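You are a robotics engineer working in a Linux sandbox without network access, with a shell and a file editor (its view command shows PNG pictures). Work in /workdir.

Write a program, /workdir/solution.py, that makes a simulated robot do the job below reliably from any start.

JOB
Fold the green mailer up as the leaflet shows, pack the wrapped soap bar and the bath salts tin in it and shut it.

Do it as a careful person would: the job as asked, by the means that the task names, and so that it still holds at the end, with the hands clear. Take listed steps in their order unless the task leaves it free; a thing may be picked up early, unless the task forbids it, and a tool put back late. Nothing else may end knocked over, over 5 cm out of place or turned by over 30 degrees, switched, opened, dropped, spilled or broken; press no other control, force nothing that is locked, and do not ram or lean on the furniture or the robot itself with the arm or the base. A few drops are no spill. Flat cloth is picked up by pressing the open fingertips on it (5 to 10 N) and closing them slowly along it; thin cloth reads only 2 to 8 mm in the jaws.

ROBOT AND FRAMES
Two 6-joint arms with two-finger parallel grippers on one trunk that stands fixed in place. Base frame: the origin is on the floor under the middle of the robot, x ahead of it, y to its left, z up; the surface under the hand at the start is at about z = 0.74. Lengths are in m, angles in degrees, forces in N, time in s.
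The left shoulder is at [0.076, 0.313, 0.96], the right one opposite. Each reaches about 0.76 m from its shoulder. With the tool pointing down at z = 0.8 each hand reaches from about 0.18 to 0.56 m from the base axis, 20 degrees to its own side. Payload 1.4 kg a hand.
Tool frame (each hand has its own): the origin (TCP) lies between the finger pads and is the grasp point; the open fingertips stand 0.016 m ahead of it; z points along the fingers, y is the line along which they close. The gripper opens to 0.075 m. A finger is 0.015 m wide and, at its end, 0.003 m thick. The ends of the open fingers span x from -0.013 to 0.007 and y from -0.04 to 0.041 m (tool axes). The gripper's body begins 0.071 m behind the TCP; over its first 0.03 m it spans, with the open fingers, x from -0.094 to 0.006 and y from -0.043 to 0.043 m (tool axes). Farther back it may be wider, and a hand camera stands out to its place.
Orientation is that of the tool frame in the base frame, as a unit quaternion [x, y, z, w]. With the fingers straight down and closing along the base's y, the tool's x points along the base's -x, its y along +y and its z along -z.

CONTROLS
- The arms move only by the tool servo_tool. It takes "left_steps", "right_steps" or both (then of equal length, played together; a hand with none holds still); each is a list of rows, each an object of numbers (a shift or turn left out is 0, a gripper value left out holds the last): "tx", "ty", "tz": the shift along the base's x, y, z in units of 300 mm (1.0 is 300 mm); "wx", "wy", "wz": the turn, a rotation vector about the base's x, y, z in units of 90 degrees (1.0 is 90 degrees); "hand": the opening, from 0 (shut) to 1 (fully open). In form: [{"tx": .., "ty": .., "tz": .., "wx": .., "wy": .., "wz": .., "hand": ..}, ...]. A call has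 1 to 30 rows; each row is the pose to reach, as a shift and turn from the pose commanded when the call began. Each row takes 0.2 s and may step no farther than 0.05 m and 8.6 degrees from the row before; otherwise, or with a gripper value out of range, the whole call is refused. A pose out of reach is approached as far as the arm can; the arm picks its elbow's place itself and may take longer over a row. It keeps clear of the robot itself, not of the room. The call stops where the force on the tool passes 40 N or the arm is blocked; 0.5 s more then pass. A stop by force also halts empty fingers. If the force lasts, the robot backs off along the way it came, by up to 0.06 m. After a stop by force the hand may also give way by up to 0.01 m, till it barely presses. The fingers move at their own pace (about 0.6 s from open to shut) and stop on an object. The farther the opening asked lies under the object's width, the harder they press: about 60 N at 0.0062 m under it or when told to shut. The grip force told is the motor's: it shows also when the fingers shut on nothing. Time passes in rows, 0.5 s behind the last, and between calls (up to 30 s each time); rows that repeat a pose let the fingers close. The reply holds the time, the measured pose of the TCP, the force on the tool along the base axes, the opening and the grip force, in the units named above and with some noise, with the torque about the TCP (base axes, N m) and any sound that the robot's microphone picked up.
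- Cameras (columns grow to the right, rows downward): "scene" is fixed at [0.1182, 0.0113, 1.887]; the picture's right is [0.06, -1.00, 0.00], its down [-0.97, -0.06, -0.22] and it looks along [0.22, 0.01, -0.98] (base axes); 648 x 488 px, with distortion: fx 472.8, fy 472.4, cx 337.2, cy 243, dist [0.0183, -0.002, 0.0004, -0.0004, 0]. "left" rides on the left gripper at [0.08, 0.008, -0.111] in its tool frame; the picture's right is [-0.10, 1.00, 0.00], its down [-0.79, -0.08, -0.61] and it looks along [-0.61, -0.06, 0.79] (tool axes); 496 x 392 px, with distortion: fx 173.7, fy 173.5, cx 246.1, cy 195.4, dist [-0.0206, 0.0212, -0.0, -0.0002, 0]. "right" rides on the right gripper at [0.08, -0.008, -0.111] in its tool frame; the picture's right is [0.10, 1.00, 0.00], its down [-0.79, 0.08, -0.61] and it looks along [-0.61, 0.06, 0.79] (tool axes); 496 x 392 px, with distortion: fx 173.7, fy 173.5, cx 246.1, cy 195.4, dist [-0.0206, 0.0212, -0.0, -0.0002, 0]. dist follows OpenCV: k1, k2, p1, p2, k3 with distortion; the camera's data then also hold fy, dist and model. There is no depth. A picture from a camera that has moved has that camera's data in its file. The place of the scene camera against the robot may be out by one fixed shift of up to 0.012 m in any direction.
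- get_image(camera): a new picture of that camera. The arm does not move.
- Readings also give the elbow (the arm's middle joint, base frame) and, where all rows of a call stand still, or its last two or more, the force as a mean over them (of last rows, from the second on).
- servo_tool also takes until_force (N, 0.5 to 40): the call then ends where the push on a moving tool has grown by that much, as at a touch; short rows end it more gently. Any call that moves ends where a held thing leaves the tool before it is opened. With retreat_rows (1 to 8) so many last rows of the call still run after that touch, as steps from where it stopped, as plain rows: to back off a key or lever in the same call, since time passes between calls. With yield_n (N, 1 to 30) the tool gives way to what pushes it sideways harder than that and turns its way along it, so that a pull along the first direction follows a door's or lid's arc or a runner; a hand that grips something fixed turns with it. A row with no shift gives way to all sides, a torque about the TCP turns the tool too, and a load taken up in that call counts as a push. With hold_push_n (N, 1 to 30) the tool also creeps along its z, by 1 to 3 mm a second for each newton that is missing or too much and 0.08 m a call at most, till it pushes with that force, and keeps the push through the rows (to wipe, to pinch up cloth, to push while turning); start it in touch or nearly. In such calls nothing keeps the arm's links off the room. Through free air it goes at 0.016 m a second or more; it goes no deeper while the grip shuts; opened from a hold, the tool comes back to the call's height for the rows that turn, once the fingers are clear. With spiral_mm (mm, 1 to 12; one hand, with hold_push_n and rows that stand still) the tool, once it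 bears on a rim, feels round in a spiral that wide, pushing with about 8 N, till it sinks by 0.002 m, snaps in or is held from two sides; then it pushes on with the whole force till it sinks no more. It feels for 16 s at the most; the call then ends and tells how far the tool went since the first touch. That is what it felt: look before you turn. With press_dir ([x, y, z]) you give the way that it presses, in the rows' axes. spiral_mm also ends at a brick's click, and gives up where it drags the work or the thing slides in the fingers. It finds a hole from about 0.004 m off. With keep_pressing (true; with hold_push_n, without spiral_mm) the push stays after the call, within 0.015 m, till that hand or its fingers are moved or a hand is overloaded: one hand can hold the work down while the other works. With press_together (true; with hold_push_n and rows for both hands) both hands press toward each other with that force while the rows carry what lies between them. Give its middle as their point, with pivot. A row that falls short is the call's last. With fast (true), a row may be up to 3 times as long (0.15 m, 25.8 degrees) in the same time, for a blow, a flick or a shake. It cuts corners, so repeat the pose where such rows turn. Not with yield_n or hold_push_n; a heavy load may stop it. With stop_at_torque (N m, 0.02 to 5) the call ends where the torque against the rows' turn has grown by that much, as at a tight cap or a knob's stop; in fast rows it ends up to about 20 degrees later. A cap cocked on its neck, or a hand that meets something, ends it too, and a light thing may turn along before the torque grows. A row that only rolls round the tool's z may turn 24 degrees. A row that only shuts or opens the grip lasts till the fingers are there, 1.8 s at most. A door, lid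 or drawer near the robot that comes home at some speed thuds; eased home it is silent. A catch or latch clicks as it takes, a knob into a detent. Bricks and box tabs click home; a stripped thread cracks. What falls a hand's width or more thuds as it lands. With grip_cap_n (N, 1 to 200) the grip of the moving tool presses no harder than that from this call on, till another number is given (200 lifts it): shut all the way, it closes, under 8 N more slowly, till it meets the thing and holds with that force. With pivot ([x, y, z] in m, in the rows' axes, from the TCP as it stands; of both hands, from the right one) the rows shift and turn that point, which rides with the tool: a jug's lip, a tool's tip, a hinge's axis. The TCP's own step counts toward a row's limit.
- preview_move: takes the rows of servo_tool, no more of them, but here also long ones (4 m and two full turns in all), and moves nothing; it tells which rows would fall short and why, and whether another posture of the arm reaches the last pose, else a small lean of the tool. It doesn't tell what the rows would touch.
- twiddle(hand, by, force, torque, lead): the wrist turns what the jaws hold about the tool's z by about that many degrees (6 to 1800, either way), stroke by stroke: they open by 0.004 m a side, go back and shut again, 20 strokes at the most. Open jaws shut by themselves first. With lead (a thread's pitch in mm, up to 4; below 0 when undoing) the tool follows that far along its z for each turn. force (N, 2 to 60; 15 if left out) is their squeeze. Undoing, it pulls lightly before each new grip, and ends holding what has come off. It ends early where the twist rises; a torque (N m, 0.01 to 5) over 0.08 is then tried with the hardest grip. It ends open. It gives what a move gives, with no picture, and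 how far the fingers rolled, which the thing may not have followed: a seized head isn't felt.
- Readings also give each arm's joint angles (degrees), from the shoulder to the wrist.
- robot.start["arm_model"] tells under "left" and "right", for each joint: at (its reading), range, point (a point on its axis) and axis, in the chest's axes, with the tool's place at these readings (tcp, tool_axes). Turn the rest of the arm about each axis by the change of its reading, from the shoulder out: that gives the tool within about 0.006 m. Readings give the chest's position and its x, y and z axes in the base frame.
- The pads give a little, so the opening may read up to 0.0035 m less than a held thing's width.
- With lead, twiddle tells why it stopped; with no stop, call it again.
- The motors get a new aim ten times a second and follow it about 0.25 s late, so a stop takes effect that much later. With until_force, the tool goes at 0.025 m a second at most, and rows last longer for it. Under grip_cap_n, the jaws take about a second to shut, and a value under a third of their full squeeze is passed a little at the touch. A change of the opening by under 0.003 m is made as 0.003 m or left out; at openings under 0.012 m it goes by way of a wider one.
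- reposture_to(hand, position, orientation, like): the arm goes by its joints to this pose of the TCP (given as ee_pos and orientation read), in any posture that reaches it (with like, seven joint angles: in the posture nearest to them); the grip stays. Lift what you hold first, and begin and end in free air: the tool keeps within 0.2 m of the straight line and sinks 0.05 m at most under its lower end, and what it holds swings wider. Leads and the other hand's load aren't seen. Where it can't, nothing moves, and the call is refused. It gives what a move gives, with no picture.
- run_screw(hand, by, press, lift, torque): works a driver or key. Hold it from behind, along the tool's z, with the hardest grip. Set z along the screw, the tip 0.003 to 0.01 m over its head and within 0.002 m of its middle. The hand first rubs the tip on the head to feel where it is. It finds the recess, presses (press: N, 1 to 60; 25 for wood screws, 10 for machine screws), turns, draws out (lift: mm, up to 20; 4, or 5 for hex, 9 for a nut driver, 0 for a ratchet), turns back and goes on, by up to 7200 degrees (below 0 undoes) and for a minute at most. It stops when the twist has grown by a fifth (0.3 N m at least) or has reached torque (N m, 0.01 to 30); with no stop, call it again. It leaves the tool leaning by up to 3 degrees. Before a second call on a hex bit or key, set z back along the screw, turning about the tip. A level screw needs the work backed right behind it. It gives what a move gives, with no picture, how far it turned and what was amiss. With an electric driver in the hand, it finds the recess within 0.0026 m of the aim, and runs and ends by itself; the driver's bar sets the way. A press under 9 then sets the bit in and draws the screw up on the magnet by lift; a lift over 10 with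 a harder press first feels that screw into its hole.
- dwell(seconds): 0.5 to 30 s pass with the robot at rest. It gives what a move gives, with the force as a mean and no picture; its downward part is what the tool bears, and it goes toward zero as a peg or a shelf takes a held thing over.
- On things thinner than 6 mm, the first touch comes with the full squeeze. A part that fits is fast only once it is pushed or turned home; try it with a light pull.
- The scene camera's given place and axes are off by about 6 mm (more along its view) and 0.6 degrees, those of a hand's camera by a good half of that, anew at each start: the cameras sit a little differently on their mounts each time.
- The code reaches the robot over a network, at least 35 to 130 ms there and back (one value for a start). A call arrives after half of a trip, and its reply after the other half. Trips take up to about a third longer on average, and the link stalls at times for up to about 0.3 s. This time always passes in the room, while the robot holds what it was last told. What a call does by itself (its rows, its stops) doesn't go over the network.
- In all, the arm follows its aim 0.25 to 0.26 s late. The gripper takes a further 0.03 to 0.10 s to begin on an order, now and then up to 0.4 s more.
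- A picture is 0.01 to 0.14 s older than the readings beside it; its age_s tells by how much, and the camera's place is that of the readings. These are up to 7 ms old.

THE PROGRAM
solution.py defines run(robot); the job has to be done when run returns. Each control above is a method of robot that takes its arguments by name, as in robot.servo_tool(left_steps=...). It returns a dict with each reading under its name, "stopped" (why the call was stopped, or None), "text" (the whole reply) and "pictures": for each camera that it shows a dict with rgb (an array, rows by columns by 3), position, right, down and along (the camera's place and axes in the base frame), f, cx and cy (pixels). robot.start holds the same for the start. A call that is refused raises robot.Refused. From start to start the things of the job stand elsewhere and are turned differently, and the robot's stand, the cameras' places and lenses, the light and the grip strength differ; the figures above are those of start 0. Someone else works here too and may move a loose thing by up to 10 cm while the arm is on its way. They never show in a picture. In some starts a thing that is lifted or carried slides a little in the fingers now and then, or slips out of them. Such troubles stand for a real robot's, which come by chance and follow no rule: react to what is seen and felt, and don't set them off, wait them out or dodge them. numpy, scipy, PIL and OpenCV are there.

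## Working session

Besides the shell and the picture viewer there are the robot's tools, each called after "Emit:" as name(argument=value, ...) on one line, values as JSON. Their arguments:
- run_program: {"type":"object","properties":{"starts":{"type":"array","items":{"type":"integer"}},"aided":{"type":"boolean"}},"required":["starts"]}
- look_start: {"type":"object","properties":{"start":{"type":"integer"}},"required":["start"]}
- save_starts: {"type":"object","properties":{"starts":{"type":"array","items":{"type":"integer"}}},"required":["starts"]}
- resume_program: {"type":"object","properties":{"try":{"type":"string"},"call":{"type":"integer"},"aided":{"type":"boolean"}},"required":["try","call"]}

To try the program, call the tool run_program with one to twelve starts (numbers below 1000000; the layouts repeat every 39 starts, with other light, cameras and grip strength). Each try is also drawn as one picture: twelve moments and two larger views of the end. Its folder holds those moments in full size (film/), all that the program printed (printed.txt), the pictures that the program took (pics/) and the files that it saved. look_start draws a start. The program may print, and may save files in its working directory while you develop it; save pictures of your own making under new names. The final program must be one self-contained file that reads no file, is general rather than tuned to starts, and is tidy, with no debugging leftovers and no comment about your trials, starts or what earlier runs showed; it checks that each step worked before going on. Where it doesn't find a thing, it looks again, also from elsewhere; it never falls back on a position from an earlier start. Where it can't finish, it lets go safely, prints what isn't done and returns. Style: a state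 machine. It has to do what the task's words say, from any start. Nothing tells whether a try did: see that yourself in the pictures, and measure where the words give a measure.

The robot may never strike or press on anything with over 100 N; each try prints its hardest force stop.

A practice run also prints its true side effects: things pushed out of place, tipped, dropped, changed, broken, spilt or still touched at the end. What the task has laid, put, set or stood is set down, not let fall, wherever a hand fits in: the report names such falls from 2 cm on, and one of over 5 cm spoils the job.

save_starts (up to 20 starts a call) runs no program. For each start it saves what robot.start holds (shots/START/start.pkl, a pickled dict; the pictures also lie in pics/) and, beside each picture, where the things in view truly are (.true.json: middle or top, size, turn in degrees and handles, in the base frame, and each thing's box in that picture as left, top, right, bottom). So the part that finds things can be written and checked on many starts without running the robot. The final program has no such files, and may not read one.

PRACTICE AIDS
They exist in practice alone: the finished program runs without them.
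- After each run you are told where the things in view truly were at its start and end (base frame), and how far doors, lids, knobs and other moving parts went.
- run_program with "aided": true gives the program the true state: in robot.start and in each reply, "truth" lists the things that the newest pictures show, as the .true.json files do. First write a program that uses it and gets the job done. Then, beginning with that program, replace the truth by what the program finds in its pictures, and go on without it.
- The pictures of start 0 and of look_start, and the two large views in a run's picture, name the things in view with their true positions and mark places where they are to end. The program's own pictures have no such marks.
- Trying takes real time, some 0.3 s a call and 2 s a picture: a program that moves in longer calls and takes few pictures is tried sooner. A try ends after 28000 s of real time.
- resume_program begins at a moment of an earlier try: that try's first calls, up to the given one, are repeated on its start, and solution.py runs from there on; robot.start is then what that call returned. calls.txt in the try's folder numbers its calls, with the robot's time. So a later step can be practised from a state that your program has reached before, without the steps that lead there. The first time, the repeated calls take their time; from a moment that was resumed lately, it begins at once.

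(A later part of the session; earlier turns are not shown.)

View /workdir/tmp/s119.png

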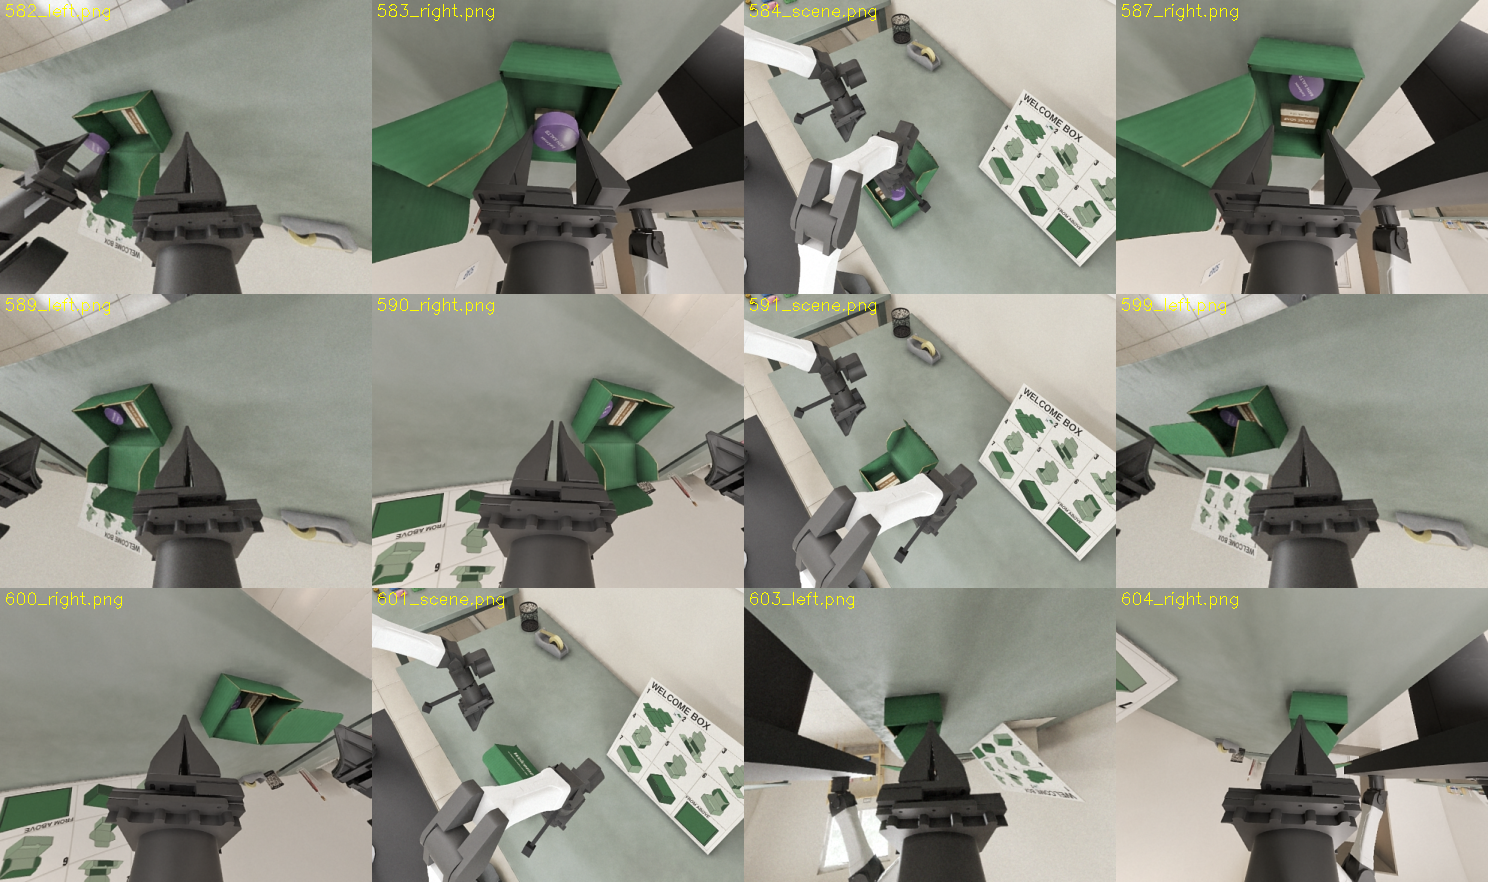

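View /workdir/tmp/ends.png

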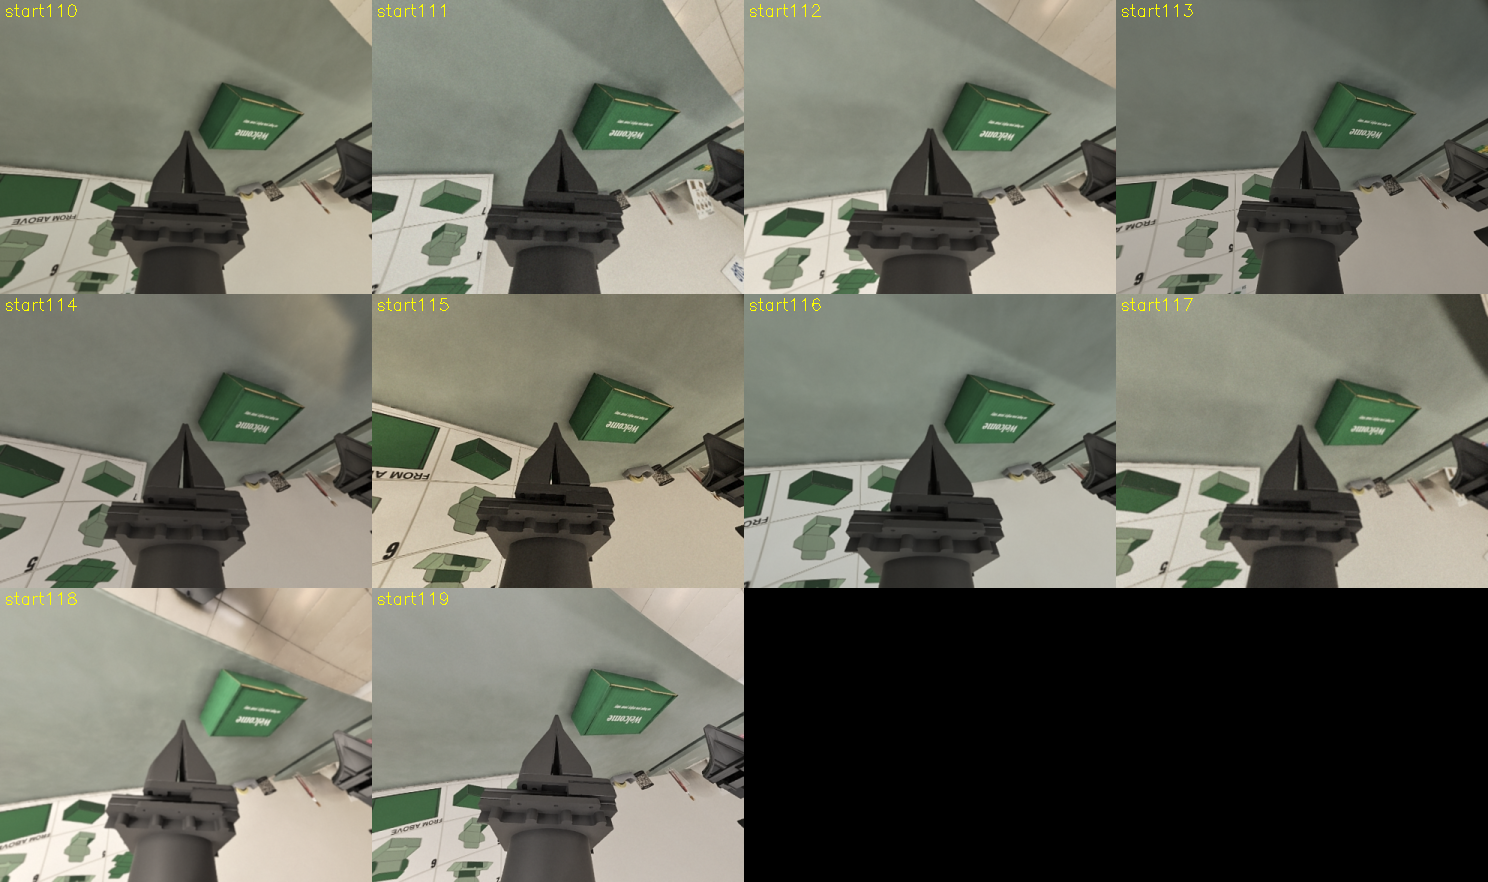

